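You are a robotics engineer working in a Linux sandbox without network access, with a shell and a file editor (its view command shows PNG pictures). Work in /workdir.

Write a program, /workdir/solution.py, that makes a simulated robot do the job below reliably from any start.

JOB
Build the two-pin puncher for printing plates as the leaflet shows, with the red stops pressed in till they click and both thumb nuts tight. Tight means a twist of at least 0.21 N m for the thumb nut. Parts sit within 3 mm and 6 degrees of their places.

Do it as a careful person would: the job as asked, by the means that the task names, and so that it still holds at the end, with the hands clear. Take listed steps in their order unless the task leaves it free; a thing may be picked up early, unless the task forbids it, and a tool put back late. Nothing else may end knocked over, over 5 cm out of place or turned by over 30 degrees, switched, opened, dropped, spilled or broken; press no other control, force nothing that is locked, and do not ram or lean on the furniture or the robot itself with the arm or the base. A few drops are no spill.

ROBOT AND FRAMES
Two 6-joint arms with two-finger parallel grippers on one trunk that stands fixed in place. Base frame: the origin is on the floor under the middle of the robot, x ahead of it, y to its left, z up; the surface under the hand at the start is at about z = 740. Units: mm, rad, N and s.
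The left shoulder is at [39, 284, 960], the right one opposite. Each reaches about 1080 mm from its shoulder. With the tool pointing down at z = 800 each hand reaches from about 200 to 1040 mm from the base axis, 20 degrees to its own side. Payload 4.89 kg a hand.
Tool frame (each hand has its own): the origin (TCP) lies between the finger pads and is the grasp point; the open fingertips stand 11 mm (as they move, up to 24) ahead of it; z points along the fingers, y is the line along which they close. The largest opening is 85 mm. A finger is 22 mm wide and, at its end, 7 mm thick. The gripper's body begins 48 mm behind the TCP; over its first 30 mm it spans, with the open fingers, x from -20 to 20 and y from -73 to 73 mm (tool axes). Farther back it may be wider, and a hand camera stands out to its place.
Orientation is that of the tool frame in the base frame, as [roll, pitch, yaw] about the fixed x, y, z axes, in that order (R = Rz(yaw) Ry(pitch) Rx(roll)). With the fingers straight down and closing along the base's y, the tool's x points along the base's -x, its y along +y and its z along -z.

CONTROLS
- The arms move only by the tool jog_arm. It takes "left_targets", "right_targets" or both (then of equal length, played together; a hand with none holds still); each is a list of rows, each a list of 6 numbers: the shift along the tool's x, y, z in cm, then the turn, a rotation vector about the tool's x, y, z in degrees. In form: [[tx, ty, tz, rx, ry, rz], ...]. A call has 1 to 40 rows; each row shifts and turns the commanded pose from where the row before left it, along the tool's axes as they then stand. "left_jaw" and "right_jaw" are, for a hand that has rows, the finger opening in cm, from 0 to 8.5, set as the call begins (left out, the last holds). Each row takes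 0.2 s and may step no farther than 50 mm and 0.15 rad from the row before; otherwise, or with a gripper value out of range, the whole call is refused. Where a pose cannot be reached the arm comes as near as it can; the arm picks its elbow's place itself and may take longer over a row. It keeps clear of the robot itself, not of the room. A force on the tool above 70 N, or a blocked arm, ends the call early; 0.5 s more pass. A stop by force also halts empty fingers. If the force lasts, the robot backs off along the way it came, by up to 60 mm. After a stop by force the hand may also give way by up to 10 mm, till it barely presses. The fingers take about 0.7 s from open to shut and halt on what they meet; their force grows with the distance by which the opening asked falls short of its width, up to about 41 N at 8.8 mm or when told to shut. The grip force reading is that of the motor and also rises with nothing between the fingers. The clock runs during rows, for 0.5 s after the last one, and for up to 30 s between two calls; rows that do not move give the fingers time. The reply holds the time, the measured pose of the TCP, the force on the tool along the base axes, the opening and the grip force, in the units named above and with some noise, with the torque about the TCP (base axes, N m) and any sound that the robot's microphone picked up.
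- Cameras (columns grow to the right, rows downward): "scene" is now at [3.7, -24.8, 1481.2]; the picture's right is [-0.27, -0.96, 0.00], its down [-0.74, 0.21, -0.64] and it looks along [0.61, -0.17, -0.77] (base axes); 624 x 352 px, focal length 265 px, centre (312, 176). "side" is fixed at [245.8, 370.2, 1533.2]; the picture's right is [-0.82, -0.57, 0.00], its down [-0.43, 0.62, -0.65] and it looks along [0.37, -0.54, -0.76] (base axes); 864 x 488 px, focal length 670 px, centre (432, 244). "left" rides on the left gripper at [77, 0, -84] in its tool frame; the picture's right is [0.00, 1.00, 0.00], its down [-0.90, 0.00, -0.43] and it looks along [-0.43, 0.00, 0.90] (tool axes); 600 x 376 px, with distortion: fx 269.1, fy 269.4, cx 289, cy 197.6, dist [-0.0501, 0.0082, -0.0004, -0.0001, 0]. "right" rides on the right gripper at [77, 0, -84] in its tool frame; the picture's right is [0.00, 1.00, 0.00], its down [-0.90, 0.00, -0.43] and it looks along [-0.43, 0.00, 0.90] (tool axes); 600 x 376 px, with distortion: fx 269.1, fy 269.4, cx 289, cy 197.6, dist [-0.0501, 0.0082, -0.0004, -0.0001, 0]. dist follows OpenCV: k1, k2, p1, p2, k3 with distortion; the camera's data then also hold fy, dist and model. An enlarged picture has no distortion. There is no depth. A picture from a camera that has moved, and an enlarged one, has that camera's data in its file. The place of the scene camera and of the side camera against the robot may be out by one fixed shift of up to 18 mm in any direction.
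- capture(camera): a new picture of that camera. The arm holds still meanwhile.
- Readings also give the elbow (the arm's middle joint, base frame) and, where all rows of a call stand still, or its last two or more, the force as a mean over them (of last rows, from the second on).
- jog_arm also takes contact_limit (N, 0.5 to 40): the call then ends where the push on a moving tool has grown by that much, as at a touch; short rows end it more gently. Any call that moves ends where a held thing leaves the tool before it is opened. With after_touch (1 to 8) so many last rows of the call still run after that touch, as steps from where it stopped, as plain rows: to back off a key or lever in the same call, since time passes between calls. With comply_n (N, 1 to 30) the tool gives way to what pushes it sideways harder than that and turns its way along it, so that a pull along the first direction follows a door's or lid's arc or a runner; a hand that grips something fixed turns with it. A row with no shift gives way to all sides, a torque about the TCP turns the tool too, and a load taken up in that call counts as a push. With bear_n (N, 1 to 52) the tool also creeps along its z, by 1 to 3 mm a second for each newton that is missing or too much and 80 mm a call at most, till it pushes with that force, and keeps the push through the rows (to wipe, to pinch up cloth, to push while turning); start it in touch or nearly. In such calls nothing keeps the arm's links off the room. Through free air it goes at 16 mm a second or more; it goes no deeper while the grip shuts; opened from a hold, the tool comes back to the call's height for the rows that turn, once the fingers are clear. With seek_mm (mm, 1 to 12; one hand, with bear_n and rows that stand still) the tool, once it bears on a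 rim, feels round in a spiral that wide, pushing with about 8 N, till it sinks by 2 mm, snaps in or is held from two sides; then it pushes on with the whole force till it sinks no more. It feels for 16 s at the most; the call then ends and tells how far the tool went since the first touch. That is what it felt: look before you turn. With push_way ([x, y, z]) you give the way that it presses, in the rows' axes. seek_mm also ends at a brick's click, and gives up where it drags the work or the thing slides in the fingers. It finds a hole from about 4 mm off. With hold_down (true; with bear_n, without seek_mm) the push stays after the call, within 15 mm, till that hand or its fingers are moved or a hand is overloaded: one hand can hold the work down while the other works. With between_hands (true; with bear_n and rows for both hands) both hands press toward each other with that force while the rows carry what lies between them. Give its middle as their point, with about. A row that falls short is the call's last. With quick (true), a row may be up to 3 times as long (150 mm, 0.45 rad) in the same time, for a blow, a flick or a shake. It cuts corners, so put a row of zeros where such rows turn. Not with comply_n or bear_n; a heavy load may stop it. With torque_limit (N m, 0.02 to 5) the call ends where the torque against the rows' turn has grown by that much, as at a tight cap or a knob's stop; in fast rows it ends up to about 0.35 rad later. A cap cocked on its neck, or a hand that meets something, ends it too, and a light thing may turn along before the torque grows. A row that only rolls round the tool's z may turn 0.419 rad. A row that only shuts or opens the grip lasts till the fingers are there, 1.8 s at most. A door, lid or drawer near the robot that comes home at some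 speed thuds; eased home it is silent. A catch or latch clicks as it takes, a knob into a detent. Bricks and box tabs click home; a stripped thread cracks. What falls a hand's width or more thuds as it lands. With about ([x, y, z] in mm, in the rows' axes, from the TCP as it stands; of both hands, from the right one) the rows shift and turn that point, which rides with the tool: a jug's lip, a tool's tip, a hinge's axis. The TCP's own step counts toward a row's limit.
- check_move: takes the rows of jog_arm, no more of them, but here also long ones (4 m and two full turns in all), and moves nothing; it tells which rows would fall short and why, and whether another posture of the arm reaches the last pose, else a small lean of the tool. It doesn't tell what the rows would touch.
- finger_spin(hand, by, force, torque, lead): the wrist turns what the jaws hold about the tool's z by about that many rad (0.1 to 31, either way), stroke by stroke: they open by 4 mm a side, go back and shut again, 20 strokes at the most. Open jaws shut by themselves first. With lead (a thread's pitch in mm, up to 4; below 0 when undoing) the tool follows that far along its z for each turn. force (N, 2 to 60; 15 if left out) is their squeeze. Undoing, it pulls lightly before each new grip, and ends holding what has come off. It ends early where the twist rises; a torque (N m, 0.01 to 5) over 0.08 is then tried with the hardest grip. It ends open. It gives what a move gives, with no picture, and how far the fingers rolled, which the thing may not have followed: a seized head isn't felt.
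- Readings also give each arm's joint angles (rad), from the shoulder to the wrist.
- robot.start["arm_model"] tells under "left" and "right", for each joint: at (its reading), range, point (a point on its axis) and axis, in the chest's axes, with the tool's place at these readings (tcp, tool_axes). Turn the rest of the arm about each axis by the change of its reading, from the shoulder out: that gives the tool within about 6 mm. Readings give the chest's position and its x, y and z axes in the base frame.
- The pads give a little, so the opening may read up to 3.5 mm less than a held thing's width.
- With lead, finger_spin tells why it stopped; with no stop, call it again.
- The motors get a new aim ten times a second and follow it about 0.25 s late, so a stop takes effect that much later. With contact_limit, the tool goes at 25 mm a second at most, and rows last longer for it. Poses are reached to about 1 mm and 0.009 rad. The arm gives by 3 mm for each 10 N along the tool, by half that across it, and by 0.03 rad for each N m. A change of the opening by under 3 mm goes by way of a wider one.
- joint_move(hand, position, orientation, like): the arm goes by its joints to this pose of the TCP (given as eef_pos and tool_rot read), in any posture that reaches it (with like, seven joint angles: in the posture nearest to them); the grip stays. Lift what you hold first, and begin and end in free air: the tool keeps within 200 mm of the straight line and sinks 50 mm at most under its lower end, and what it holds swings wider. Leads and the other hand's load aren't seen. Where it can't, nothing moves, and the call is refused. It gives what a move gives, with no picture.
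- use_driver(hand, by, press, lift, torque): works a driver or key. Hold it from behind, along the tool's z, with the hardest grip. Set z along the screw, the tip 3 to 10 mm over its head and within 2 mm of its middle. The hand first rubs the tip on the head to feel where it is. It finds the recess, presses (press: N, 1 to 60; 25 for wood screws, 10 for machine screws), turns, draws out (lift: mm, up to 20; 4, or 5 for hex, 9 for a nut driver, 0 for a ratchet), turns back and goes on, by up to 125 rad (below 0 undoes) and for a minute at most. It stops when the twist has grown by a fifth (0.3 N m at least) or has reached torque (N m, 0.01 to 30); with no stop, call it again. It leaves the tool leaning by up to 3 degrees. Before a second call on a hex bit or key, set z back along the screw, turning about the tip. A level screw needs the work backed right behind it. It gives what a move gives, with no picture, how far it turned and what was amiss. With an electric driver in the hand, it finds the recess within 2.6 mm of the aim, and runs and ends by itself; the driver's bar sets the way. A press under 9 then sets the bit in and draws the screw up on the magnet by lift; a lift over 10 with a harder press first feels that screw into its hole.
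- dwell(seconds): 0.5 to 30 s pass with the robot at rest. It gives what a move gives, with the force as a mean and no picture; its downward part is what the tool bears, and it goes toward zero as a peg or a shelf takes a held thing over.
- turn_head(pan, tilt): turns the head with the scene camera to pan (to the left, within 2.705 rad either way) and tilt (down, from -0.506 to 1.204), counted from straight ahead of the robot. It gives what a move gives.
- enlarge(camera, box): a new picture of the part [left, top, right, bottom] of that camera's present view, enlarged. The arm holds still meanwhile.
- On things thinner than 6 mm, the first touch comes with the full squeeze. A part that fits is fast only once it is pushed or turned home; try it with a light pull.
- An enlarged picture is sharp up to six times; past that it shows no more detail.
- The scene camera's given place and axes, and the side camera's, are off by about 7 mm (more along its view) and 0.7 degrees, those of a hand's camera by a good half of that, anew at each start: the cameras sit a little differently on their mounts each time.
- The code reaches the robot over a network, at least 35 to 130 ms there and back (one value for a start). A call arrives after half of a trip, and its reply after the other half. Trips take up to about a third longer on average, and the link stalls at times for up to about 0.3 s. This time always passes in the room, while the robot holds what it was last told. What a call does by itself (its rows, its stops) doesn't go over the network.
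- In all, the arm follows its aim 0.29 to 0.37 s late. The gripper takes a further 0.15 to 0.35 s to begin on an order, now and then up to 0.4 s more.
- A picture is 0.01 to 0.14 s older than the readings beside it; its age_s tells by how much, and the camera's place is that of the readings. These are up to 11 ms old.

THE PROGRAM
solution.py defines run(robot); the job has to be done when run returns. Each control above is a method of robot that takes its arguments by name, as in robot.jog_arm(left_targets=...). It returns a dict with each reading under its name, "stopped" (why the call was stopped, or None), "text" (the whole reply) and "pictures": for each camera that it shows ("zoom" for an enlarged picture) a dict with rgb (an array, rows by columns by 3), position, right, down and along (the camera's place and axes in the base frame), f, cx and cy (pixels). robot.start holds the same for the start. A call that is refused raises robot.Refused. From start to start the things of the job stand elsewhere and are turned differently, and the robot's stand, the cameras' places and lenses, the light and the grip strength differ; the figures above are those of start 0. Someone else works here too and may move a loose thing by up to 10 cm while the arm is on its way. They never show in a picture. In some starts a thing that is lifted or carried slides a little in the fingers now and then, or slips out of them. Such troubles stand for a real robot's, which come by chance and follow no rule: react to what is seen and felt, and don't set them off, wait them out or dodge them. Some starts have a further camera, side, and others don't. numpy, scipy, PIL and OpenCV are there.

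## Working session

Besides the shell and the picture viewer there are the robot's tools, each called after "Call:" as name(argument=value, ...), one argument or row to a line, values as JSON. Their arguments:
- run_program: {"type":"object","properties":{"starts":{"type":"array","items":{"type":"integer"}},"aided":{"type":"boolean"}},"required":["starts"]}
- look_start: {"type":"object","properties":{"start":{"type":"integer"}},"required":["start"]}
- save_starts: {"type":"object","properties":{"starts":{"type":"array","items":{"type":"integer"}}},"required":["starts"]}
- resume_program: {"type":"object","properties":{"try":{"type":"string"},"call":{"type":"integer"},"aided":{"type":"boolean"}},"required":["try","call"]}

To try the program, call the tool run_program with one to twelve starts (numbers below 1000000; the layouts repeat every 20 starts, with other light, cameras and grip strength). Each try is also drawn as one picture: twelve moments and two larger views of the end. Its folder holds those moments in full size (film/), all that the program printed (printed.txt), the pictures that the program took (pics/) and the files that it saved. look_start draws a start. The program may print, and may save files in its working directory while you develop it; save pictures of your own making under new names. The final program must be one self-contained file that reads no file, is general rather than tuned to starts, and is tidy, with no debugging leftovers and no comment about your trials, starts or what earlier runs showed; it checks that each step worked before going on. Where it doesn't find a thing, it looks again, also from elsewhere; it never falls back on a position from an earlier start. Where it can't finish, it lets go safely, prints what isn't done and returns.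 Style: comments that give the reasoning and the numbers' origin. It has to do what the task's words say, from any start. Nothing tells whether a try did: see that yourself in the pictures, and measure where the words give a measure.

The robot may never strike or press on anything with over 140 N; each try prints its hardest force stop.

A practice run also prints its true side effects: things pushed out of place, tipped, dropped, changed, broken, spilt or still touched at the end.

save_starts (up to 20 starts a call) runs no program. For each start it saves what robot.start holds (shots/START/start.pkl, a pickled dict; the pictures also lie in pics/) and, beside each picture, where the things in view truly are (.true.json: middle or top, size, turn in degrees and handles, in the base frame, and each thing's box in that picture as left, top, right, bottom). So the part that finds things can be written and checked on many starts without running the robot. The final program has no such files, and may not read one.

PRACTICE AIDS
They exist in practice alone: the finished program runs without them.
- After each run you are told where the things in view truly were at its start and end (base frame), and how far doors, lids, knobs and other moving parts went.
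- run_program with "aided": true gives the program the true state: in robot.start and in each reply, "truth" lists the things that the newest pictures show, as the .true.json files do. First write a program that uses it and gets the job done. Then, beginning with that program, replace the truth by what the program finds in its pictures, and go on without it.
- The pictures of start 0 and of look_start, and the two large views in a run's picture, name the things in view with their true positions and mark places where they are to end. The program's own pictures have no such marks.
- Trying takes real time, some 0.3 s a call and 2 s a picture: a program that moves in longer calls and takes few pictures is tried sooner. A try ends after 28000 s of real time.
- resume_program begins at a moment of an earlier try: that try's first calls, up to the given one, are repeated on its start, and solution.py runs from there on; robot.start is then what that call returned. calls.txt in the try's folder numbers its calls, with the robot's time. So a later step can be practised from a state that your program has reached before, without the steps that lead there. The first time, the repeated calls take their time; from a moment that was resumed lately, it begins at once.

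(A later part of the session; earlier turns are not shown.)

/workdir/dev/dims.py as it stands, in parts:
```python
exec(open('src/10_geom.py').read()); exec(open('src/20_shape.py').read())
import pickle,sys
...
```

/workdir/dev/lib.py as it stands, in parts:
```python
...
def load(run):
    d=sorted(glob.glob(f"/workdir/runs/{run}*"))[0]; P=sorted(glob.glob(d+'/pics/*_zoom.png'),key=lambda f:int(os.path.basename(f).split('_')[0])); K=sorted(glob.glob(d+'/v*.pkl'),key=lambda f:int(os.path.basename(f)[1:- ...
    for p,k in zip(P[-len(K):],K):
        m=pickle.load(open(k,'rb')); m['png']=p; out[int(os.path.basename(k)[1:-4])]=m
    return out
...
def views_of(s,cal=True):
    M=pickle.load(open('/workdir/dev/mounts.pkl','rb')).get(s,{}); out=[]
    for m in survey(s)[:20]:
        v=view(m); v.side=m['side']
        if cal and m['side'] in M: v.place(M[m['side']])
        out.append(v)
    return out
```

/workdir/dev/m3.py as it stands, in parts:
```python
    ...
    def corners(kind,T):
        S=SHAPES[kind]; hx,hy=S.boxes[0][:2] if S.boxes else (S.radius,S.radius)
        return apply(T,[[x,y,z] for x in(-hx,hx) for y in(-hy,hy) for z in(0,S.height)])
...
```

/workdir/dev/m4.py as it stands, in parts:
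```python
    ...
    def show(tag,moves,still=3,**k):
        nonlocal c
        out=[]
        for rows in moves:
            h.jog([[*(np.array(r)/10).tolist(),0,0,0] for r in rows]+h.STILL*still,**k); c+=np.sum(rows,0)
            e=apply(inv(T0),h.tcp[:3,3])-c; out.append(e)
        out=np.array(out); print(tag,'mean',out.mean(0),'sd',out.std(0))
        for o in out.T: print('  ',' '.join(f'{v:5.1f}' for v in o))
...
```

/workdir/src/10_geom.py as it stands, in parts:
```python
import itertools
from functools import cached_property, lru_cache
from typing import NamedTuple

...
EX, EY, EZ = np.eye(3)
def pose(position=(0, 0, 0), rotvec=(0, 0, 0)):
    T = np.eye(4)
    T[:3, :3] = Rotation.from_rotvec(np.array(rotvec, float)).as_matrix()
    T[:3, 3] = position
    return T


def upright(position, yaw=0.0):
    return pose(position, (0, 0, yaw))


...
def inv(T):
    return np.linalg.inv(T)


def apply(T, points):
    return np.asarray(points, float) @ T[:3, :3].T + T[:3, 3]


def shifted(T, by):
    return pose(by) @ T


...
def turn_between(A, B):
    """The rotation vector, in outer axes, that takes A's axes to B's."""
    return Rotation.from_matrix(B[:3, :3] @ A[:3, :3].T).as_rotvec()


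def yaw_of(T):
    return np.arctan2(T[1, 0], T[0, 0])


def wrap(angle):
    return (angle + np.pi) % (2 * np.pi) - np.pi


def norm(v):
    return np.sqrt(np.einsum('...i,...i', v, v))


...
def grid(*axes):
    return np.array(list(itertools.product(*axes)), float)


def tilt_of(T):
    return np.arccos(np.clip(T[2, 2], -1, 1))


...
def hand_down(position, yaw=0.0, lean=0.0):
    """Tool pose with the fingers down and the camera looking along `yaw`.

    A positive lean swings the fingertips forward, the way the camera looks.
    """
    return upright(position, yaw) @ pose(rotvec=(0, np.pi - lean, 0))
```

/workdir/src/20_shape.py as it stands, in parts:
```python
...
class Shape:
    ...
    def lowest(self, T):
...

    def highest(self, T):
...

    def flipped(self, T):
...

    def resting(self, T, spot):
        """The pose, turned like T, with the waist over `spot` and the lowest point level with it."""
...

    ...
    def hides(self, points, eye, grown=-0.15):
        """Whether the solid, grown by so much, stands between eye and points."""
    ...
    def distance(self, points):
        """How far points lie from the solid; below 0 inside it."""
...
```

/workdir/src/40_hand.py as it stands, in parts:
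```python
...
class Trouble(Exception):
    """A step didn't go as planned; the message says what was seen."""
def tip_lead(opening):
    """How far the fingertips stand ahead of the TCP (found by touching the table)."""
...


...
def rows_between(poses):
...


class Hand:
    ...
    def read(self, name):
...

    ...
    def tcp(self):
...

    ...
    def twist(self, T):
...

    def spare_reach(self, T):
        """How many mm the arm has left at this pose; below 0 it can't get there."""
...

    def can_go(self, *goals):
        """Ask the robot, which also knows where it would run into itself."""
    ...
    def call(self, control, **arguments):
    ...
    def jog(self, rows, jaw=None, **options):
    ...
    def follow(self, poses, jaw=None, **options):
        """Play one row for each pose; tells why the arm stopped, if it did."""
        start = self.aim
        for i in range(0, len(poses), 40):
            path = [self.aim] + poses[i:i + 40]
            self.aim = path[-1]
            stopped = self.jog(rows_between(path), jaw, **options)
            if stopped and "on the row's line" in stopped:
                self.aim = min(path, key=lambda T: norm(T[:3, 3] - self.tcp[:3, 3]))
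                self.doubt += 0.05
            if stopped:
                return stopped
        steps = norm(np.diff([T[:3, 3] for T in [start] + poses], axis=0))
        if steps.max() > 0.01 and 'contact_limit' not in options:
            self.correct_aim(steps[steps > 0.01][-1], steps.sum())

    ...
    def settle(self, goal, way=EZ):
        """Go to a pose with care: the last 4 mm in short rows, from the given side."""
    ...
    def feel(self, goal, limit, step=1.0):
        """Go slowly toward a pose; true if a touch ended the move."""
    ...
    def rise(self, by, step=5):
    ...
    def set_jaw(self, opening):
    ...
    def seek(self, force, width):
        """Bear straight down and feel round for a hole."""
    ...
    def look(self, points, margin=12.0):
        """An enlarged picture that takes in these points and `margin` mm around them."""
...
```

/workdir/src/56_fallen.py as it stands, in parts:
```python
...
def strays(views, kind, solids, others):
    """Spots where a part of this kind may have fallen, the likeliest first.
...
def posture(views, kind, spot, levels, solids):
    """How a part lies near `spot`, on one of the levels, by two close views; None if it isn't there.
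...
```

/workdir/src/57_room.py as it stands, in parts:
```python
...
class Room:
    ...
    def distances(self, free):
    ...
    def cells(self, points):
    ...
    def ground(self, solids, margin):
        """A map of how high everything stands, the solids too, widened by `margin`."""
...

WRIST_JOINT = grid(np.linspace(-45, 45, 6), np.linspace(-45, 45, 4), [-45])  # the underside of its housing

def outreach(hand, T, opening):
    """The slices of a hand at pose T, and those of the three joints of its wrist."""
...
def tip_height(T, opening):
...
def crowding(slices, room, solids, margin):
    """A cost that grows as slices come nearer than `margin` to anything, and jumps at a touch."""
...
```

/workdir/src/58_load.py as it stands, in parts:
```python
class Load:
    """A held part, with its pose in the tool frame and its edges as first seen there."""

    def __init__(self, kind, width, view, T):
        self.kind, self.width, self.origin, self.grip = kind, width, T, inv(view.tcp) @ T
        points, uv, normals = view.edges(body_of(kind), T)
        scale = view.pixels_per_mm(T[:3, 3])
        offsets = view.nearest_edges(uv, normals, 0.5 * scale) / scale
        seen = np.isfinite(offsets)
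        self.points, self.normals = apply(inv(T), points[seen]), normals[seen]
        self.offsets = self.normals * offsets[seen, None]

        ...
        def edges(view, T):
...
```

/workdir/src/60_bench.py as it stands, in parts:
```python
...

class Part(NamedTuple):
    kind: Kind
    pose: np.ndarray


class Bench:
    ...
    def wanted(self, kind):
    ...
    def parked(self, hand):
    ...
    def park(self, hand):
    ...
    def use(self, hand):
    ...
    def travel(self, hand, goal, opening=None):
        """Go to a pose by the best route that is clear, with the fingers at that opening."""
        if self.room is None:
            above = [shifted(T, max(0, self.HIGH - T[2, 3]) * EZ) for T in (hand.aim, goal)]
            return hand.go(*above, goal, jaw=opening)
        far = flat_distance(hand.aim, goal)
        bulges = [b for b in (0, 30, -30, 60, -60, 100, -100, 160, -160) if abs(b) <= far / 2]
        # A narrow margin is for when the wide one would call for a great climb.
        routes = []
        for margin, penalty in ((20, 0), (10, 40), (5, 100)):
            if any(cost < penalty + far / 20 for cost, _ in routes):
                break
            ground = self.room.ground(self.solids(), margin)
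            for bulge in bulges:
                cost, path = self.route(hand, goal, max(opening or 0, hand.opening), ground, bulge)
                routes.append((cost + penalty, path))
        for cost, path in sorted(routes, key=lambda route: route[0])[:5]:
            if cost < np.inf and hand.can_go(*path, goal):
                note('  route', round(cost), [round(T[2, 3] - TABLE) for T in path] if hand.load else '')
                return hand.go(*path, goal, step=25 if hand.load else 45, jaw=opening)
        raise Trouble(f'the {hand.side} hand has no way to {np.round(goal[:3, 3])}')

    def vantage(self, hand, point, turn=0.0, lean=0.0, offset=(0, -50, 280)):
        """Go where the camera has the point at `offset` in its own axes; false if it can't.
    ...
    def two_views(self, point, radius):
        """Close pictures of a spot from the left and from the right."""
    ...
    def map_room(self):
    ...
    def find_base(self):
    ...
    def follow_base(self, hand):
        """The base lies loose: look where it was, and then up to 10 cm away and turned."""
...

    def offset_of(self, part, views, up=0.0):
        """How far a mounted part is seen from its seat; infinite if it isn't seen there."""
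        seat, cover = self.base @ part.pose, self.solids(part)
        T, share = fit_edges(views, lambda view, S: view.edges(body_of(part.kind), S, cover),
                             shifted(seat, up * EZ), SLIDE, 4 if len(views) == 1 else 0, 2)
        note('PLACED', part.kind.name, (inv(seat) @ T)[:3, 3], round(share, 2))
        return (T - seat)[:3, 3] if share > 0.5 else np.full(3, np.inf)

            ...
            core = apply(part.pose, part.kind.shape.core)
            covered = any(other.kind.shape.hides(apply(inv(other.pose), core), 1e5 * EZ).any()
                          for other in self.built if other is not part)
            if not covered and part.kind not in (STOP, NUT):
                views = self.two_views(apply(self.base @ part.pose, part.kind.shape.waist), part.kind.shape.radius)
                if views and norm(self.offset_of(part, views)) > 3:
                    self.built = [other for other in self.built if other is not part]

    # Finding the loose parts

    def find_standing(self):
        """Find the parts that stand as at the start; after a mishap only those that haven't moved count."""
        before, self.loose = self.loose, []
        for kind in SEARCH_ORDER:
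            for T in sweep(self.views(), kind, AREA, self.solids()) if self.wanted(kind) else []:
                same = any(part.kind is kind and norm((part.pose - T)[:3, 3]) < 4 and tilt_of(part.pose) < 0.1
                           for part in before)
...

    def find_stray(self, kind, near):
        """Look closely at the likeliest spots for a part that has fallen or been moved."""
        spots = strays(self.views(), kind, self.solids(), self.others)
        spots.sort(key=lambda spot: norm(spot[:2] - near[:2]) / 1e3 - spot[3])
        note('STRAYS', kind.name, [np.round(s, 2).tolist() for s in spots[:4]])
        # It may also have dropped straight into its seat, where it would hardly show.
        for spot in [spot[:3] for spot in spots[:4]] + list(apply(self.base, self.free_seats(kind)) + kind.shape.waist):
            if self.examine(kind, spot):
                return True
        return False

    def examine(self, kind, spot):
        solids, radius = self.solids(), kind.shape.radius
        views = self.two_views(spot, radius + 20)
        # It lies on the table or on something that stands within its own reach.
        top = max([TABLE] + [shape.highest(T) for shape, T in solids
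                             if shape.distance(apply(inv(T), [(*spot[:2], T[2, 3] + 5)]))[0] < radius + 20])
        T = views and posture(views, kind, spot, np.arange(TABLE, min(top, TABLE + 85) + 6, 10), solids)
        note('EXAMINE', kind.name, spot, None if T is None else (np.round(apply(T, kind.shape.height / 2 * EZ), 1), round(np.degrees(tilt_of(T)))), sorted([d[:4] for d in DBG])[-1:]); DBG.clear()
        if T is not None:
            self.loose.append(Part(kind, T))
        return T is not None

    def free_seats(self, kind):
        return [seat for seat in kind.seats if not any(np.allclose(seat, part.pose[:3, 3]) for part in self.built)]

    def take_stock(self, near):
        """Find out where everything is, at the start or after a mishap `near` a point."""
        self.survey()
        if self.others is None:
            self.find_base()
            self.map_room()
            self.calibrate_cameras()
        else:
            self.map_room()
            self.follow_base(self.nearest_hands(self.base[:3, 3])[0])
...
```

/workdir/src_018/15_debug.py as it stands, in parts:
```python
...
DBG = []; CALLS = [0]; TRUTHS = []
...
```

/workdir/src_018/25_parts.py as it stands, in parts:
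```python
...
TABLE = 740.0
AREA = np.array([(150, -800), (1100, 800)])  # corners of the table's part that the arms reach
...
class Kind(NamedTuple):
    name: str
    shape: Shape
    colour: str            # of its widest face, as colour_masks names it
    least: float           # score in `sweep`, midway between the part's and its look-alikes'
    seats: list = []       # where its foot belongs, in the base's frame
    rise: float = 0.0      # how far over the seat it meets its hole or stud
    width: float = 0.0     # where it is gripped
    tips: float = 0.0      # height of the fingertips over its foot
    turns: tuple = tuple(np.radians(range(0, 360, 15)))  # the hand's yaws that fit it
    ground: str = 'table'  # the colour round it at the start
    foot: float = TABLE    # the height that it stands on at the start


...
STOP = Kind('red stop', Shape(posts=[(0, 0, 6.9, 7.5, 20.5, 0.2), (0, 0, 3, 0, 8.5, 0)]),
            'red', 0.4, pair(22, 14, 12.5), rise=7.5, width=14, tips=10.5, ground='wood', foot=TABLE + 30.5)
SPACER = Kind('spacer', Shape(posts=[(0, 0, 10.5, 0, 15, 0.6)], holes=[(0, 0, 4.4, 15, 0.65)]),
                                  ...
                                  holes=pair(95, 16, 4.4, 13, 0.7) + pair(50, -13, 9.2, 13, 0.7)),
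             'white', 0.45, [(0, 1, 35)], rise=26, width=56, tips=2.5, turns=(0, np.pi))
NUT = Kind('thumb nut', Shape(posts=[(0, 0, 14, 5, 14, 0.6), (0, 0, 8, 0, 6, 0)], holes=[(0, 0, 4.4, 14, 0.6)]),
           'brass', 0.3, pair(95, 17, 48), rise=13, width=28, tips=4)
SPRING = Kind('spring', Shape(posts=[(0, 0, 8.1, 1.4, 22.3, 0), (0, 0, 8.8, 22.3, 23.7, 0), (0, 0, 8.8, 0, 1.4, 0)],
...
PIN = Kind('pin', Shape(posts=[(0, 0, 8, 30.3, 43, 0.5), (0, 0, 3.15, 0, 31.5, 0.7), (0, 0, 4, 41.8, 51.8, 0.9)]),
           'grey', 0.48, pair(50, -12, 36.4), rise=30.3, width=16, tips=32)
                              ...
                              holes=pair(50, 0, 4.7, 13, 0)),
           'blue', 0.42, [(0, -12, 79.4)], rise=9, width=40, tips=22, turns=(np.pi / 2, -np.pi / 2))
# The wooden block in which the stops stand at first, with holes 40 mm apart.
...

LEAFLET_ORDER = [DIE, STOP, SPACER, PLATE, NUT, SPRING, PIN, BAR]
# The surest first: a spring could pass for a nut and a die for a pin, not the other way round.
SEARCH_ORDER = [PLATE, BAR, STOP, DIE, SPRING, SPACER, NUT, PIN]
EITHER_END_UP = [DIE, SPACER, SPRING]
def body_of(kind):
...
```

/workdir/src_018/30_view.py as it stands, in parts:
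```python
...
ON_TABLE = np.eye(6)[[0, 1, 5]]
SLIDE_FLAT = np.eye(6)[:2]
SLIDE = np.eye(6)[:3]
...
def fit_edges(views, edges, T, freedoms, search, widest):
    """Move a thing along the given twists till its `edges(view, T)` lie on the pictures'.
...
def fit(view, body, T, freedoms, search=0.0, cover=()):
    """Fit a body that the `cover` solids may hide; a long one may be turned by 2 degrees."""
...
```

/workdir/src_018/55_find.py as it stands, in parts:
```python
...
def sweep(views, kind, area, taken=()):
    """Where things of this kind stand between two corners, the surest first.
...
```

```bash
cd /workdir && grep -h -E "^(SPIN|PLACED)" runs/018_start{3,7,9,10}/trace.txt | cut -c1-150 | awk '{k=$1" "$2" "$3; print}' | sort | uniq | head -90; python3 - <<'E'
import json,glob
for f in sorted(glob.glob('/workdir/runs/019*/end.json')):
    print(f[14:25],[(t['name'][-6:],t.get('tilt')) for t in json.load(open(f)) if t.get('tilt')])
E
```

```text
PLACED die [ 0.08 -0.52 -0.42] 0.83
PLACED die [ 0.36 -0.24 -0.91] 0.8
PLACED die [ 0.42  0.74 -0.71] 0.82
PLACED die [ 0.49 -0.37 -0.9 ] 0.79
PLACED die [ 0.58  0.26 -0.8 ] 0.76
PLACED die [ 0.67  0.58 -0.22] 0.81
PLACED die [ 0.94 -0.44 -0.81] 0.81
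PLACED die [-0.13 -0.26 -0.41] 0.79
PLACED guide plate [ 0.55  0.58 -1.26] 0.73
PLACED guide plate [ 0.62  0.31 -0.83] 0.73
PLACED guide plate [ 0.69  0.23 -0.81] 0.79
PLACED guide plate [ 0.75 -0.61 -0.65] 0.76
PLACED pin [ 0.58 -0.13 -0.97] 0.84
PLACED pin [ 1.61  0.6  -1.16] 0.78
PLACED pin [ 1.63  0.57 -1.12] 0.9
PLACED pin [ 1.7   0.32 -1.09] 0.9
PLACED pin [ 1.78 -0.05 -1.  ] 0.8
PLACED pin [-0.42 -0.63  0.69] 0.87
PLACED pin [-1.06 -0.1   0.11] 0.87
PLACED pin [0.98 0.41 1.08] 0.88
PLACED press bar [ 0.58 -0.32 -0.05] 0.8
PLACED press bar [-0.04 -0.22  0.01] 0.84
PLACED press bar [-0.15  1.04  0.4 ] 0.86
PLACED press bar [-0.27 -0.71  0.05] 0.85
PLACED red stop [ 0.19 -0.8  -0.72] 0.82
PLACED red stop [ 0.27 -0.62  0.13] 0.95
PLACED red stop [ 0.8  -0.65 -0.84] 0.8
PLACED red stop [-0.13 -0.99 -1.67] 0.92
PLACED red stop [-0.16  0.06 -0.34] 0.93
PLACED red stop [-0.19  0.12 -1.33] 0.88
PLACED red stop [-0.22  0.62 -0.66] 0.82
PLACED red stop [-0.62 -0.5  -0.8 ] 0.83
PLACED spacer [ 0.25 -0.3   0.03] 0.79
PLACED spacer [ 0.26 -0.58 -0.39] 0.85
PLACED spacer [ 0.42 -0.1   0.17] 0.83
PLACED spacer [ 0.52 -0.02 -0.01] 0.77
PLACED spacer [ 0.89 -0.26 -0.2 ] 0.83
PLACED spacer [-0.29  0.03 -0.56] 0.83
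PLACED spacer [-0.56  0.17 -0.67] 0.83
PLACED spacer [0.39 1.07 0.08] 0.81
PLACED spring [ 0.25 -1.25  0.18] 0.97
PLACED spring [ 0.78 -0.1  -0.3 ] 0.9
PLACED spring [ 0.84 -0.41 -0.36] 0.95
PLACED spring [ 1.26  1.07 -0.05] 0.97
PLACED spring [ 1.38  0.32 -0.15] 0.94
PLACED spring [ 1.5   0.24 -0.22] 0.88
PLACED spring [0.72 0.43 0.36] 0.95
PLACED spring [1.46 0.82 0.09] 0.95
PLACED thumb nut [ 0.08  0.08 -0.33] 0.92
PLACED thumb nut [ 0.14  0.08 -0.37] 0.87
PLACED thumb nut [ 0.18  0.23 -0.87] 0.9
PLACED thumb nut [ 0.2  -0.03  2.98] 0.89
PLACED thumb nut [ 0.25 -0.07  2.63] 0.77
PLACED thumb nut [ 0.25 -0.27  6.66] 0.83
PLACED thumb nut [ 0.32 -0.01  3.21] 0.91
PLACED thumb nut [ 0.32 -0.42 -0.65] 0.8
PLACED thumb nut [ 0.34  0.25 -0.2 ] 0.89
PLACED thumb nut [-0.11 -0.33  7.12] 0.89
PLACED thumb nut [-0.18 -0.42  7.18] 0.9
PLACED thumb nut [-0.19  0.73  7.52] 0.92
PLACED thumb nut [-0.21  0.62  3.42] 0.93
PLACED thumb nut [-0.21 -0.25  3.52] 0.85
PLACED thumb nut [-0.24 -0.37 -0.2 ] 0.89
PLACED thumb nut [-0.26 -0.39  3.32] 0.89
PLACED thumb nut [-0.3  -0.33 -0.22] 0.87
PLACED thumb nut [-0.36  0.44 -0.23] 0.9
PLACED thumb nut [-0.38 -0.46 -0.41] 0.92
PLACED thumb nut [0.04 0.17 7.12] 0.89
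PLACED thumb nut [0.11 0.17 7.24] 0.9
PLACED thumb nut [0.13 0.16 7.12] 0.92
PLACED thumb nut [0.29 0.1  7.61] 0.89
PLACED thumb nut [0.29 0.31 3.18] 0.9
PLACED thumb nut [0.39 0.24 3.42] 0.91
SPIN [ 0.08 -0.28  0.17] 18.343 the twist at the wrist rose to the torque asked for
SPIN [ 0.09 -0.01 -2.23] 19.722 None
SPIN [ 0.1  -0.33 -0.13] 19.024 None
SPIN [ 0.16 -0.27 -1.03] 19.111 the twist at the wrist rose to the torque asked for
SPIN [ 0.19 -0.89 -1.23] 18.343 the twist at the wrist rose to the torque asked for
SPIN [ 0.23 -0.37 -0.23] 4.974 the twist at the wrist rose to the torque asked for
SPIN [ 0.24 -0.2  -1.03] 18.5 the twist at the wrist rose to the torque asked for
SPIN [ 0.27 -0.01 -5.33] 19.897 None
SPIN [ 0.55 -0.94 -0.63] 18.692 the twist at the wrist rose to the torque asked for
SPIN [-0.02 -0.03 -3.73] 19.548 None
SPIN [-0.06 -0.14 -4.43] 19.722 None
SPIN [-0.07 -0.59 -3.33] 18.309 the twist at the wrist rose to the torque asked for
SPIN [-0.28  0.2  -0.63] 17.296 the twist at the wrist rose to the torque asked for
SPIN [-0.3  -0.09 -2.33] 19.722 None
SPIN [-0.33 -0.51 -4.23] 19.722 None
SPIN [-0.67  0.01 -4.93] 19.722 None
SPIN [-0.79 -0.09 -5.73] 20.42 None
019_start0/ [('ch pin', 91), ('ch die', 90), ('spring', 90), ('ch pin', 91), ('k stop', 180), ('k stop', 91)]
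019_start10 [(' plate', 4), ('spacer', 179), ('spring', 1), ('ch pin', 91), ('ch die', 180), ('spacer', 180), ('ch pin', 91), ('k stop', 91), ('mb nut', 180)]
019_start16 [(' plate', 4), ('ch die', 90), ('spacer', 90), ('ch pin', 91), ('ch pin', 90), ('k stop', 180), ('mb nut', 180), ('k stop', 91)]
019_start2/ [('ch die', 90), ('spring', 90), ('ch pin', 91), ('ch die', 90), ('ch pin', 90), ('k stop', 91), ('mb nut', 180), ('k stop', 180)]
019_start3/ [(' plate', 9), ('ch die', 90), ('ch pin', 91), ('ch pin', 81), ('ss bar', 73), ('k stop', 91), ('mb nut', 180), ('k stop', 91)]
019_start9/ [('ch die', 90), ('ch pin', 91), ('ch pin', 91), ('ss bar', 73), ('k stop', 91)]
```

```bash
cd /workdir && python3 - <<'E'
import re
def sub(f,a,b,n=1):
    s=open(f).read(); assert s.count(a)>=1,(f,a); open(f,'w').write(s.replace(a,b) if n==0 else s.replace(a,b,n))
sub('src/10_geom.py','import itertools\n','import itertools\nfrom dataclasses import dataclass\n')
sub('src/25_parts.py',"""    turns: tuple = tuple(np.radians(range(0, 360, 15)))  # the hand's yaws that fit it
""","""    turns: tuple = tuple(np.radians(range(0, 360, 15)))  # those that leave it the same
    yaws: tuple = (0,)     # of the hand on it
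""")
sub('src/25_parts.py',"turns=(0, np.pi))","turns=(0,), yaws=(0, np.pi))")
sub('src/25_parts.py',"turns=(np.pi / 2, -np.pi / 2))","turns=(0, np.pi), yaws=(np.pi / 2,))")
sub('src/58_load.py',"def __init__(self, kind, width, view, T):","def __init__(self, kind, width, view, T, cover):")
sub('src/58_load.py',"view.edges(body_of(kind), T)","view.edges(body_of(kind), T, cover)")
f='src/60_bench.py'
sub(f,"""class Part(NamedTuple):
    kind: Kind
    pose: np.ndarray
""","""@dataclass(eq=False)
class Part:
    kind: Kind
    pose: np.ndarray
    proud: float = 0.0  # how far a mounted stop or nut has yet to be pressed or screwed down
""")
sub(f,"""                note('  route', round(cost), [round(T[2, 3] - TABLE) for T in path] if hand.load else '')
""","""                note('  route', round(cost), [round(T[2, 3] - TABLE) for T in path] if hand.load else '')
                if (opening or 0) > hand.opening + 5 and path[0][2, 3] > hand.aim[2, 3] + 1:
                    hand.go(path[0])  # out from between things, before the fingers spread
""")
s=open(f).read()
a=s.index("    def offset_of(self"); b=s.index("    # Finding the loose parts")
s=s[:a]+'''    def offset_of(self, part, views):
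        """How far a mounted part is seen from where it should be; infinite if it isn't seen there."""
        seat, cover = shifted(self.base @ part.pose, part.proud * EZ), self.solids(part)
        T, share = fit_edges(views, lambda view, S: view.edges(body_of(part.kind), S, cover),
                             seat, SLIDE, 4 if len(views) == 1 else 0, 2)
        note('PLACED', part.kind.name, (inv(seat) @ T)[:3, 3], round(share, 2))
        return (T - seat)[:3, 3] if share > 0.5 else np.full(3, np.inf)

    def confirm(self, part):
        """Look at a mounted part from two sides, and strike it off if it isn't in its seat."""
        shape = part.kind.shape
        views = self.two_views(apply(self.base @ part.pose, shape.waist), shape.radius)
        if views and norm(self.offset_of(part, views)) > 3:
            self.built.remove(part)
        return part in self.built

    def check_built(self):
        """A knock may have thrown out any part that is neither fastened nor under another."""
        for part in list(self.built):
            core = apply(part.pose, part.kind.shape.core)
            covered = any(other.kind.shape.hides(apply(inv(other.pose), core), 1e5 * EZ).any()
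                          for other in self.built if other is not part)
            if not covered and (part.proud or part.kind not in (STOP, NUT)):
                self.confirm(part)

'''+s[b:]
a=s.index("    def find_stray(self"); b=s.index("    def free_seats")
s=s[:a]+'''    def find_stray(self, kind, near):
        """Look closely at the likeliest spots for a part that has fallen or been moved."""
        standing = [apply(T, kind.shape.waist) for T in sweep(self.views(), kind, AREA, self.solids())]
        fallen = strays(self.views(), kind, self.solids(), self.others)
        fallen.sort(key=lambda spot: norm(spot[:2] - near[:2]) / 1e3 - spot[3])
        note('STRAYS', kind.name, np.round(standing).tolist(), [np.round(s, 2).tolist() for s in fallen[:4]])
        # It may also have dropped straight into a seat, where it would hardly show.
        seated = apply(self.base, self.free_seats(kind)) + kind.shape.waist
        spots = []
        for spot in [*standing[:2], *(spot[:3] for spot in fallen[:4]), *seated]:
            if all(norm(spot[:2] - other[:2]) > 10 for other in spots):
                spots.append(spot)
        return any(self.examine(kind, spot) for spot in spots)

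    def examine(self, kind, spot):
        """Book a part of this kind as it lies near a spot; false if there is none."""
        solids, radius = self.solids(), kind.shape.radius
        views = self.two_views(spot, radius + 20)
        # It lies on the table or on something that stands within its own reach.
        top = max([kind.foot] + [shape.highest(T) for shape, T in solids
                                 if shape.distance(apply(inv(T), [(*spot[:2], T[2, 3] + 5)]))[0] < radius + 20])
        T = views and posture(views, kind, spot, np.arange(TABLE, min(top, TABLE + 85) + 6, 10), solids)
        note('EXAMINE', kind.name, spot, None if T is None else (np.round(apply(T, kind.shape.height / 2 * EZ), 1), round(np.degrees(tilt_of(T)))), sorted([d[:4] for d in DBG])[-1:]); DBG.clear()
        if T is None:
            return False
        for seat in self.free_seats(kind):
            off = inv(self.base @ pose(seat)) @ T
            square = not kind.shape.boxes or min(abs(wrap(yaw_of(off) - turn)) for turn in kind.turns) < 0.04
            if square and tilt_of(off) < 0.1 and norm(off[:2, 3]) < 2 and abs(off[2, 3]) < kind.proud + 2.5:
                self.built.append(Part(kind, pose(seat), max(off[2, 3], 0.1) if kind.proud else 0))
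                return True
        self.loose.append(Part(kind, T))
        return True

'''+s[b:]
open(f,'w').write(s)
sub('src/25_parts.py',"""    ground: str = 'table'""","""    proud: float = 0.0     # how far over the seat it rests till it is fastened
    ground: str = 'table'""")
sub('src/25_parts.py',"width=14, tips=10.5, ground='wood', foot=TABLE + 30.5)","width=14, tips=10.5, proud=1,\n            ground='wood', foot=TABLE + 30.5)")
sub('src/25_parts.py',"rise=13, width=28, tips=4)","rise=13, width=28, tips=4, proud=7.3)")
E
cat > src/65_holds.py <<'E'


# ------------------------------------------------------- ways to hold a part

class Way(NamedTuple):
    """A way to take a part, and what is then done with it."""
    cost: float
    holds: list         # poses of the tool in the part's frame, any of which will do
    width: float
    lean: float = None  # the hand's as it puts the part on the table; None if it goes to its seat


def hold_at(point, yaw, lean, width, beyond=0.0):
    """The tool's pose with the fingertips so far beyond a point."""
    return hand_down(point, yaw, lean) @ pose((beyond - tip_lead(width)) * EZ)


def off_floor(kind, T, hold, width, by):
    """The hold moved up till the fingertips' corners are `by` mm over what the part at T rests on."""
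    short = kind.shape.lowest(T) + by - tip_height(T @ hold, width)
    return inv(T) @ shifted(T @ hold, max(short, 0) * EZ)


def standing_hold(kind, yaw, lean=0.0):
    return off_floor(kind, np.eye(4), hold_at((0, 0, 0), yaw, lean, kind.width), kind.width, kind.tips)


def ways_to_hold(kind, T):
    """The ways to get on with a part at T, the most direct first.

    The gripper clears the table when it leans between -65 and 35 degrees, so one
    carry can turn a part by a quarter: a lying one onto its foot, one that is
    upside down onto its side. Where the fingers have no room for that, the part
    is first moved to a bare spot as it is.
    """
    shape, tilt = kind.shape, np.degrees(tilt_of(T))
    if tilt < 25:
        for lean, yaw in itertools.product(np.radians((0, 8, 16, 24)), kind.yaws):
            holds = [off_floor(kind, T, standing_hold(kind, yaw + turn, lean), kind.width, 2) for turn in kind.turns]
            yield Way(200 * lean, holds, kind.width)
            # A last resort, where only the other hand reaches the seat.
            yield Way(5000 + 200 * lean, holds[::3], kind.width, lean)
        return

    def holds(point, width, yaws, lean, end_lean, floor):
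        """With the fingertips past the point and off the floor, both before and after the carry."""
        found = [off_floor(kind, T, inv(T) @ hold_at(point, yaw, lean, width, 8), width, 2) for yaw in yaws]
        return [off_floor(kind, hand_down((0, 0, 0), 0, end_lean) @ inv(hold), hold, width, floor) for hold in found]

    waist, top_end = apply(T, shape.waist), np.arctan2(T[1, 2], T[0, 2])
    yaws = top_end + np.array(kind.turns if tilt > 160 else (0, np.pi))
    if tilt < 100:
        # Fingertips 4 mm lower than usual leave it 2 mm short of its seat at most.
        lean = np.radians(tilt / 3)
        righting = holds(waist, kind.width, [top_end], -2 * lean, lean, max(2, kind.tips - 4))
        yield Way(0, righting, kind.width)
        if kind not in (STOP, PIN):  # these would topple on the table
            yield Way(250, righting, kind.width, lean)
    elif tilt > 160:
        # A stop's head is so small that it has to be let go 3 mm over the table.
        lean = np.radians(30)
        yield Way(0, holds(waist, kind.width, yaws, lean, -2 * lean, -3), kind.width, -2 * lean)
    yield Way(250, holds(waist, kind.width, yaws, 0, 0, 2), kind.width, 0)
    if abs(tilt - 90) < 10 and not shape.boxes:
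        # By its ends, and off-centre, in case it lies along a wall.
        middles = apply(T, shape.height / 2 * EZ) + np.outer((0, 6, -6), np.cross(EZ, T[:3, 2]))
        yield Way(400, [hold for middle in middles for hold in holds(middle, shape.height, yaws + np.pi / 2, 0, 0, 2)],
                  shape.height, 0)


def either_way(kind, T):
    """The poses that a part may be taken to have: some that lie can be stood on either end."""
    return [T, kind.shape.flipped(T)] if kind in EITHER_END_UP and tilt_of(T) > np.radians(80) else [T]
E
cat > src/70_job.py <<'E'


# ------------------------------------------------------------------ the job

class Move(NamedTuple):
    hand: Hand
    part: Part
    start: np.ndarray  # the part's pose now
    way: Way
    hold: np.ndarray
    target: np.ndarray = None


class Job(Bench):
    """Choosing, carrying and fastening the parts, and getting over mishaps."""

    def __init__(self, robot):
        super().__init__(robot)
        self.mishaps = (Trouble, robot.Refused, np.linalg.LinAlgError)
        self.tried = []   # tool poses that have failed since the last part was mounted
        self.detours = 0  # how often a part has been put on the table since then
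        self.last_spot = AREA.mean(0)

    # Planning. A cost of 200 is as bad as a graze.

    def awkwardness(self, hand, T, width, solids, headroom):
        """What it costs to have the tool at T: a tight spot, a twisted wrist, a stretched arm."""
        spare = min(hand.spare_reach(T), hand.spare_reach(shifted(T, headroom * EZ)))
        slices = outreach(hand, T, width + 14)
        if spare < 10 or slices[FINGER_SLICES:, :, 2].min() < TABLE + 12:
            return np.inf
        failures = sum(norm((T - S)[:3, 3]) < 6 and norm(turn_between(T, S)) < 0.5 for S in self.tried)
        return (crowding(slices, self.room, solids, 10) + 150 * failures
                + 3 * hand.twist(T) ** 2 + max(0, 80 - spare) / 6)

    def reluctance(self, hand):
        return 200 * (not hand.calibrated) + 5 * self.parked(hand)

    def bare_spots(self, hand, part):
        """Places on the table with room for a part, not far from it and from the base."""
        spots = grid(range(360, 900, 40), range(-600, 601, 40), [TABLE])
        bare = self.room.ground(self.solids(part), 0) <= TABLE
        room = self.room.distances(bare)[self.room.cells(spots)] - part.kind.shape.radius
        costs = (norm(spots - part.pose[:3, 3]) + 2 * norm(spots - self.base[:3, 3])) / 10 - np.minimum(room, 80)
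        return [spots[i] for i in np.argsort(costs)
                if room[i] > 15 and hand.spare_reach(hand_down(spots[i])) > 60][:10]

    def best_target(self, move):
        """The seat, or the place on the table, to which a move had best lead, and its cost."""
        hand, kind, solids = move.hand, move.part.kind, self.solids(move.part)
        if move.way.lean is None:
            targets = [self.base @ upright(seat, turn) for seat in self.free_seats(kind) for turn in kind.turns]
        else:
            targets = [kind.shape.resting(hand_down(spot, yaw, move.way.lean) @ inv(move.hold), spot)
                       for spot in self.bare_spots(hand, move.part) for yaw in np.radians(range(0, 360, 30))]

        def cost(T):
            # Judged from 4 mm up, as the fingertips end close over the floor whichever way they come.
            now = self.awkwardness(hand, shifted(T @ move.hold, 4 * EZ), move.way.width, solids, kind.rise + 40)
            if now == np.inf or not 25 < np.degrees(tilt_of(T)) < 100:
                return now
            # A part that is left lying has to be righted from there.
            return now + min(self.awkwardness(other, S @ next(ways_to_hold(kind, S)).holds[0], kind.width, solids, 75)
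                             for other in self.hands for S in either_way(kind, T))

        return min(((cost(T), T) for T in targets), key=lambda found: found[0], default=(np.inf, None))

    def plan(self, kind):
        """The cheapest move for a part of this kind; targets are weighed only for moves that might win."""
        parts = [part for part in self.loose if part.kind is kind]
        if not parts:
            raise Trouble(f'no loose {kind.name} is to be seen')
        # One that has fallen comes first, as it may lie in the other's way.
        parts = [part for part in parts if abs(part.pose[2, 3] - kind.foot) > 2] or parts
        queue = []
        for part in parts:
            solids = self.solids(part)
            for start in either_way(kind, part.pose):
                for way, hand in itertools.product(ways_to_hold(kind, start), self.hands):
                    costs = [self.awkwardness(hand, start @ hold, way.width, solids, 75) for hold in way.holds]
                    queue.append((min(costs) + way.cost * (1 + self.detours) + self.reluctance(hand),
                                  Move(hand, part, start, way, way.holds[np.argmin(costs)])))
        while queue := sorted((entry for entry in queue if entry[0] < np.inf), key=lambda entry: entry[0]):
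            cost, move = queue.pop(0)
            if move.target is None:
                more, target = self.best_target(move)
                queue.append((cost + more, move._replace(target=target)))
                continue
            self.use(move.hand)
            ends = [T @ move.hold for T in (move.start, move.target)]
            if move.hand.can_go(*(shifted(T, up * EZ) for T in ends for up in (50, 4))):
                note(f'===== {kind.name} {move.hand.side} cost {cost:.0f} lean {np.degrees(tilt_of(ends[0] @ pose(rotvec=np.pi * EX))):.0f} way {move.way.cost:.0f} {move.way.lean} w{move.way.width} twists', np.array([move.hand.twist(T) for T in ends]), move.start[:3, 3], move.target[:3, 3], 'spare', [round(move.hand.spare_reach(T)) for T in ends])
                return move
            self.tried += ends
        raise Trouble(f'no hand reaches the {kind.name} and its place')

    # Taking a part

    def pick(self, move):
        hand, kind, width = move.hand, move.part.kind, move.way.width
        shape, body, cover = kind.shape, body_of(kind), self.solids(move.part)
        over = shape.highest(move.start) + 12 - tip_height(move.start @ move.hold, width)
        self.travel(hand, shifted(move.start @ move.hold, over * EZ), width + 14)
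        # This last look also shows whether someone has moved it meanwhile.
        view = hand.look(apply(move.start, shape.corners), 12)
        has_yaw = shape.boxes or 0.4 < tilt_of(move.start) < 2.7
        T, share = fit(view, body, move.start, ON_TABLE if has_yaw else SLIDE_FLAT, 8, cover)
        note('LOOK', T[:3, 3] - move.start[:3, 3], round(np.degrees(norm(turn_between(T, move.start))), 1), round(share, 2))
        if share < 0.45:
            raise Trouble(f'the {kind.name} is not where it was seen')
        grip = T @ move.hold
        hand.settle(shifted(grip, (over - 8) * EZ))
        if hand.feel(grip, 4, step=2):
            if hand.tcp[2, 3] > grip[2, 3] + 3:
                raise Trouble(f'the fingers met something at the {kind.name}')
            hand.rise(2, step=1)  # that was only the floor
        hand.set_jaw(0)
        # The pads give, so the opening reads up to 3.5 mm small.
        if not -4 < hand.opening - width < 2:
            raise Trouble(f'the fingers shut to {hand.opening:.1f} mm on the {kind.name}')
        # While the part still rests, its height is known, and one picture fixes it well.
        view = hand.look(apply(T, shape.corners), 10)
        held, share = fit(view, body, T, ON_TABLE if shape.boxes else SLIDE_FLAT, 3, cover)
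        hand.load = Load(kind, width, view, held, cover)
        note('GRIP', held[:3, 3] - T[:3, 3], hand.load.grip[:3, 3], round(share, 2))
        self.loose.remove(move.part)
        hand.rise(12, step=4)

    # Putting it down

    def lower(self, hand, target, rise, force=4):
        """Bring the held part over a pose, and slowly down from `rise`; true if it touched anything."""
        load = hand.load
        self.travel(hand, shifted(target @ inv(load.grip), (rise + 12) * EZ))
        load.follow(hand.look(apply(hand.tcp @ load.grip, load.kind.shape.corners), 10))
        goal = target @ inv(load.grip)
        hand.settle(shifted(goal, (rise + 3) * EZ))
        hand.heard = ''
        return hand.feel(shifted(goal, -5 * EZ), force)

    def insert(self, hand, target):
        """Lower the held part into its seat, feeling round for it if it lands on the rim."""
        load, kind = hand.load, hand.load.kind

        def deep():
            # A part on the rim stays at least 4.3 mm short; a stop's click is the surer sign.
            note('DEPTH', apply(inv(target), apply(hand.tcp @ load.grip, kind.shape.corners[::2]).mean(0)), hand.heard)
            return (hand.tcp @ load.grip)[2, 3] - target[2, 3] < kind.proud + 2.8

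        for spiral in (3, 6):
            if not self.lower(hand, target, kind.rise, 8 if kind is STOP else 4):
                break
            for _ in range(2):
                if 'snap' in hand.heard if kind is STOP else deep():
                    return
                hand.seek(10, spiral)
            if deep():
                return
            hand.rise(kind.rise + 12, step=4)
        raise Trouble(f'the {kind.name} does not go into its seat')

    def release(self, hand):
        load, hand.load = hand.load, None
        top = load.kind.shape.highest(hand.tcp @ load.grip)
        hand.set_jaw(load.width + 10)
        hand.rise(top + 8 - tip_height(hand.tcp, load.width))

    def let_go(self, hand, width):
        """After a mishap: put back what is still held, or else set it down on the spot."""
        if hand.load:
            try:
                self.lower(hand, hand.load.origin, hand.load.kind.rise)
            except self.mishaps:
                if hand.load:
                    hand.feel(shifted(hand.aim, (TABLE - hand.aim[2, 3]) * EZ), 4, step=3)
        hand.load = None
        hand.set_jaw(width + 10)
        hand.rise(45, step=10)

    def carry(self, move):
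        hand, kind = move.hand, move.part.kind
        try:
            self.pick(move)
            if move.way.lean is None:
                self.insert(hand, move.target)
            else:
                self.lower(hand, move.target, 0)
            self.release(hand)
        except self.mishaps as mishap:
            note('MISHAP', mishap)
            self.tried += [T @ move.hold for T in (move.start, move.target)]
            self.loose = [part for part in self.loose if part is not move.part]
            self.last_spot = hand.tcp[:2, 3]
            self.let_go(hand, move.way.width)
            raise
        self.last_spot = move.target[:2, 3]
        if move.way.lean is None:
            self.book(hand, Part(kind, inv(self.base) @ move.target, 0 if 'snap' in hand.heard else kind.proud))
        else:
            self.detours += 1
            if not self.examine(kind, apply(move.target, kind.shape.waist)) or self.detours > 5:
                raise Trouble(f'the {kind.name} does not come to lie as it should')

    def book(self, hand, part):
        """Count a part as mounted, if it is seen in its seat on the base as that now lies."""
        self.built.append(part)
        view = hand.look(apply(self.base @ part.pose, part.kind.shape.corners), 12)
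        self.follow_base(hand)
        if norm(self.offset_of(part, [view])) > 3 and not self.confirm(part):
            raise Trouble(f'the {part.kind.name} is not in its seat')
        self.tried, self.detours = [], 0

    # Fastening

    def stance(self, part, hold, width, stroke):
        """The hand, and its pose, for working on a mounted part in clockwise strokes of that angle."""
        solids = self.solids(part)

        def grip(turn):
            return self.base @ part.pose @ upright((0, 0, 0), turn) @ hold

        def cost(hand, turn):
            return 4 * self.reluctance(hand) + sum(self.awkwardness(hand, grip(turn - by), width, solids, 30)
                                                   for by in np.linspace(0, stroke, 6))

        hand, turn = min(itertools.product(self.hands, part.kind.turns), key=lambda way: cost(*way))
        note('FASTEN', part.kind.name, hand.side, round(min(1e9, cost(hand, turn))))
        self.use(hand)
        self.tried.append(grip(turn))
        return hand, grip(turn)

    def press(self, stop):
        """Push a stop home with the shut fingertips. With no click even at 20 N it was home already."""
        hand, touch = self.stance(stop, hold_at(STOP.shape.height * EZ, 0, 0, 0), 0, 0)
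        self.travel(hand, shifted(touch, 15 * EZ), 0)
        hand.settle(shifted(touch, 5 * EZ))
        hand.heard = ''
        there = hand.feel(shifted(touch, -4 * EZ), 4) and hand.tcp[2, 3] < touch[2, 3] + 3.5
        for force in (12, 20):
            if there and 'snap' not in hand.heard:
                hand.jog(hand.STILL * 8, bear_n=force)
                hand.aim, hand.doubt = hand.tcp, 4.0
        hand.rise(20)
        if not there:
            self.built.remove(stop)
            raise Trouble('the red stop is not in its hole')
        stop.proud, self.tried = 0, []
        self.follow_base(hand)

    def tighten(self, nut):
        """Spin a nut down till the twist reaches 0.3 N m, safely over the 0.21 asked, and it is seen on the plate."""
        hand, grip = self.stance(nut, standing_hold(NUT, 0), NUT.width, 2.7)
        tight = False
        for _ in range(6):
            self.travel(hand, shifted(grip, 28 * EZ), NUT.width + 10)
            offset = self.offset_of(nut, [hand.look(apply(self.base @ nut.pose, NUT.shape.corners), 16)])
            if norm(offset) > 4:
                self.built.remove(nut)
                raise Trouble('the thumb nut is not on its stud')
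            height = np.clip(nut.proud + offset[2], 0, 8)
            if tight and height < 1.5:
                nut.proud, self.tried = 0, []
                return self.follow_base(hand)
            hand.settle(shifted(grip, height * EZ))
            stopped = hand.call('finger_spin', hand=hand.side, by=31, force=30, torque=0.3, lead=PITCH)
            tight = 'rose to the torque' in (stopped or '')
            nut.proud = max(0.1, height - PITCH * abs(hand.reply['fingers rolled']) / (2 * np.pi))
            hand.aim, hand.doubt = hand.tcp, 1.0
            note('SPIN', (inv(grip) @ hand.tcp)[:3, 3], hand.reply['fingers rolled'], stopped)
            hand.rise(25)
        raise Trouble('the thumb nut does not tighten')

    # The whole

    def undone(self):
        """What is left to do, in the leaflet's order, each as its name and the step that does it."""
        for kind in LEAFLET_ORDER:
            for part in self.built:
                if part.kind is kind and part.proud:
                    yield f'fasten a {kind.name}', partial(self.tighten if kind is NUT else self.press, part)
            for _ in range(self.wanted(kind)):
                yield f'mount a {kind.name}', lambda kind=kind: self.carry(self.plan(kind))

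    def work(self):
        """Work till all is done, or till six tries in a row have got no further."""
        failures, furthest = 0, 0
        while failures < 6:
            try:
                self.take_stock(self.last_spot)
                for _, step in iter(lambda: next(self.undone(), None), None):
                    step()
                    if len(self.built) > furthest:
                        failures, furthest = 0, len(self.built)
                return
            except self.mishaps as mishap:
                print(f'Looking again: {mishap}')
                note('TROUBLE', mishap)
                failures += 1
                self.askew = 0.5 * np.sin(2 * failures)

    def finish(self):
        for hand in self.hands:
            try:
                self.park(hand)
            except self.mishaps as mishap:
                print(f'The {hand.side} hand stays where it is: {mishap}')
        left = [name for name, _ in self.undone()]
        print('Not done: ' + ', '.join(left) if left else 'The puncher is built.')


def run(robot):
    job = Job(robot)
    job.work()
    job.finish()
E
python3 - <<'E'
def sub(f,a,b):
    s=open(f).read(); assert s.count(a)>=1,(f,a); open(f,'w').write(s.replace(a,b,1))
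sub('/workdir/src/10_geom.py','cached_property, lru_cache','cached_property, lru_cache, partial')
sub('/workdir/src/25_parts.py',"\nLEAFLET_ORDER","PITCH = 1.25  # of the studs' thread\n\nLEAFLET_ORDER")
sub('/workdir/src/57_room.py',"WRIST_JOINT =","FINGER_SLICES = 6\nWRIST_JOINT =")
sub('/workdir/src/40_hand.py',"""            self.aim = path[-1]
            stopped = self.jog(rows_between(path), jaw, **options)
""","""            self.aim = path[-1]
            try:
                stopped = self.jog(rows_between(path), jaw, **options)
            except self.robot.Refused:
                self.aim = path[0]
                raise
""")
E
./build.sh && cat > dev/mock.py <<'E'
import glob,sys,os,time
for f in sorted(glob.glob('/workdir/src/*.py')): exec(open(f).read())
exec(open('/workdir/dev/lib.py').read().split('\n',2)[2])
def note(*a): pass
class Mock:
    class Refused(Exception): pass
    def __init__(s,n): s.start=pickle.load(open(f'/workdir/shots/{n}/start.pkl','rb'))
    def check_move(s,**k): return {'text':'ok'}
def job_of(s):
    j=Job(Mock(s)); V=views_of(s)
    for h in j.hands:
        h.survey=[v for v in V if v.side==h.side]; h.calibrated=True
        def go(*goals,h=h,**k): h.aim=goals[-1]; h.log=goals
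        h.go=go
    return j
E
cat > dev/p2.py <<'E'
exec(open('/workdir/dev/mock.py').read())
class FL:
    hull=Load.hull
def dry(j,kind,out):
    m=j.plan(kind); h=m.hand
    j.travel(h,shifted(m.start@m.hold,25*EZ),m.way.width+14); h.aim=shifted(m.start@m.hold,12*EZ); j.loose.remove(m.part)
    L=FL(); L.kind=kind; L.grip=inv(m.hold); h.load=L; h.reply=dict(h.reply); h.reply[h.side+'_grip_width']=m.way.width
    j.travel(h,shifted(m.target@m.hold,(kind.rise+12)*EZ)); z=[(T@L.grip)[2,3]-TABLE for T in h.log[:-1]]; h.load=None
    out.append(f'{len(z)}:{np.median(z):.0f}/{max(z):.0f}')
    return m
if __name__=='__main__':
  for s in map(int,sys.argv[1:]):
    t=time.process_time(); j=job_of(s); j.find_base(); j.map_room(); j.find_standing(); out=[]
    def note(*a):
        if a[0].startswith('====='): w=a[0].split(' cost ');out.append(w[0][6:].split()[-2][:4]+w[0].split()[-1][0]+w[1].split()[0]+('L'+w[1].split()[2] if w[1].split()[2]!='0' else ''))
        if a[0]=='FASTEN': out.append(f'F{a[3]}')
    for kind in LEAFLET_ORDER:
        while j.wanted(kind):
            m=dry(j,kind,out); p=Part(kind,inv(j.base)@m.target); j.built.append(p)
            if kind is NUT: j.stance(p,standing_hold(NUT,0),28,2.7); j.tried=[]
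            assert j.vantage(m.hand,apply(j.base,(0,0,20)))
    print(s,round(time.process_time()-t),j.block is not None,' '.join(out),flush=True)
E
timeout 550 python3 dev/p2.py 0 3 4
```

```text
0 28 True diel6 22:14/40 diel7 13:66/75 stopr91L8 34:14/52 stopr90L8 32:24/52 spacr5 9:66/75 spacr9 16:60/75 platr11 16:75/75 nutr0 24:38/75 F145 nutr1 13:62/75 F145 sprir11 10:41/69 sprir11 16:14/69 pinr2 11:76/81 pinr2 23:14/81 barr38L8 24:14/102
3 23 True diel6 18:38/75 diel7 7:75/75 stopl50 17:65/75 stopl52 17:52/66 spacl5 22:52/75 spacl5 10:40/75 platl17 24:47/75 nutl2 7:75/75 F144 nutr5 21:34/75 F144 sprir11 15:38/69 sprir11 7:62/69 pinr2 15:14/81 pinr2 9:62/81 barr1 19:34/102
4 26 True dier7 31:27/34 dier68L16 44:27/134 stopr51 30:38/54 stopr51 35:27/57 spacr5 32:14/75 spacr5 17:14/90 platr9 19:34/75 nutr0 10:62/75 F144 nutr0 9:62/89 F145 sprir11 21:14/69 sprir11 13:34/69 pinr2 28:14/81 pinr28L8 22:14/81 barr12 15:102/102
```

```bash
cd /workdir
(OMP_NUM_THREADS=1 timeout 550 python3 dev/p2.py 1 2 5 6 7 8 9 10 11 > /tmp/a.txt 2>&1 &) ; OMP_NUM_THREADS=1 timeout 550 python3 dev/p2.py 12 13 14 15 16 17 18 19 > /tmp/b.txt 2>&1; sleep 30; cat /tmp/a.txt /tmp/b.txt
```

```text
1 24 True dier6 16:29/34 dier6 12:34/40 stopl56 18:34/65 stopl51 21:34/52 spacl5 11:34/75 spacl8 11:34/75 platl25 15:75/75 nutl0 12:49/75 F144 nutr8 21:62/89 F144 sprir11 14:14/69 sprir11 24:30/69 pinr2 9:76/81 pinl7 30:14/81 barr12 22:14/102
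2 23 True diel6 11:80/80 dier17 25:34/127 stopr54 16:52/75 stopr60 16:52/75 spacr5 12:38/75 spacr8 18:34/75 platr6 12:75/75 nutr0 13:62/75 F144 nutr0 11:36/75 F144 sprir11 17:14/76 sprir39L8 14:20/76 pinr2 21:14/81 pinr39L8 16:54/81 barr6 22:34/102
Traceback (most recent call last):
  File "/workdir/dev/p2.py", line 19, in <module>
    m=dry(j,kind,out); p=Part(kind,inv(j.base)@m.target); j.built.append(p)
  File "/workdir/dev/p2.py", line 6, in dry
    j.travel(h,shifted(m.start@m.hold,25*EZ),m.way.width+14); h.aim=shifted(m.start@m.hold,12*EZ); j.loose.remove(m.part)
    ~~~~~~~~^^^^^^^^^^^^^^^^^^^^^^^^^^^^^^^^^^^^^^^^^^^^^^^^
  File "<string>", line 109, in travel
Trouble: the left hand has no way to [817.  67. 790.]
12 23 True diel6 16:29/34 diel7 10:38/40 stopr67 17:52/64 stopl84L8 16:52/75 spacl5 9:50/75 spacl5 22:69/75 platl13 9:75/75 nutl1 15:62/75 F145 nutr5 11:36/75 F144 sprir11 6:62/69 sprir11 22:14/69 pinr2 29:14/81 pinr2 11:76/81 barr2 20:76/102
13 25 True dier6 16:14/34 diel15 39:14/34 stopl82L8 30:49/75 stopl113L16 37:38/67 spacl5 14:38/75 spacl39L8 31:14/75 platl12 17:75/75 nutl0 9:62/75 F144 nutl35L8 13:34/75 F2302 spril11 9:76/76 spril16 15:14/62 pinl28L8 28:40/81 pinl33L8 43:14/81 barr6 11:76/102
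14 28 True dier6 17:14/62 dier6 28:18/34 stopr86L8 27:34/53 stopr113L16 29:38/52 spacr9 29:14/75 spacr117L24 29:38/75 platr3 15:47/75 nutr0 29:14/75 F144 nutr0 27:14/75 F144 sprir11 14:26/76 sprir11 21:14/69 pinr2 25:14/81 pinr2 25:14/81 barr8 20:76/102
15 24 True diel6 14:34/52 diel7 30:14/40 stopl51 14:49/65 stopl51 12:49/52 spacl5 10:40/75 spacl12 19:34/75 platr151L24 22:75/147 nutr0 10:49/75 F144 nutr0 25:14/75 F145 sprir11 28:14/69 sprir11 13:34/76 pinr2 11:76/81 pinr2 15:81/102 barr6 24:14/102
16 25 True diel6 17:34/34 diel7 17:31/75 stopl51 26:64/75 stopl58 28:57/66 spacl5 23:14/75 spacl5 18:14/75 platl8 15:75/75 nutl0 11:75/89 F144 nutr5 21:30/75 F145 sprir11 17:55/86 sprir11 16:14/69 pinr3 30:14/81 pinr10 23:46/118 barr6 13:42/102
Traceback (most recent call last):
  File "/workdir/dev/p2.py", line 19, in <module>
    m=dry(j,kind,out); p=Part(kind,inv(j.base)@m.target); j.built.append(p)
  File "/workdir/dev/p2.py", line 6, in dry
    j.travel(h,shifted(m.start@m.hold,25*EZ),m.way.width+14); h.aim=shifted(m.start@m.hold,12*EZ); j.loose.remove(m.part)
    ~~~~~~~~^^^^^^^^^^^^^^^^^^^^^^^^^^^^^^^^^^^^^^^^^^^^^^^^
  File "<string>", line 109, in travel
Trouble: the right hand has no way to [ 903. -118.  787.]
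```

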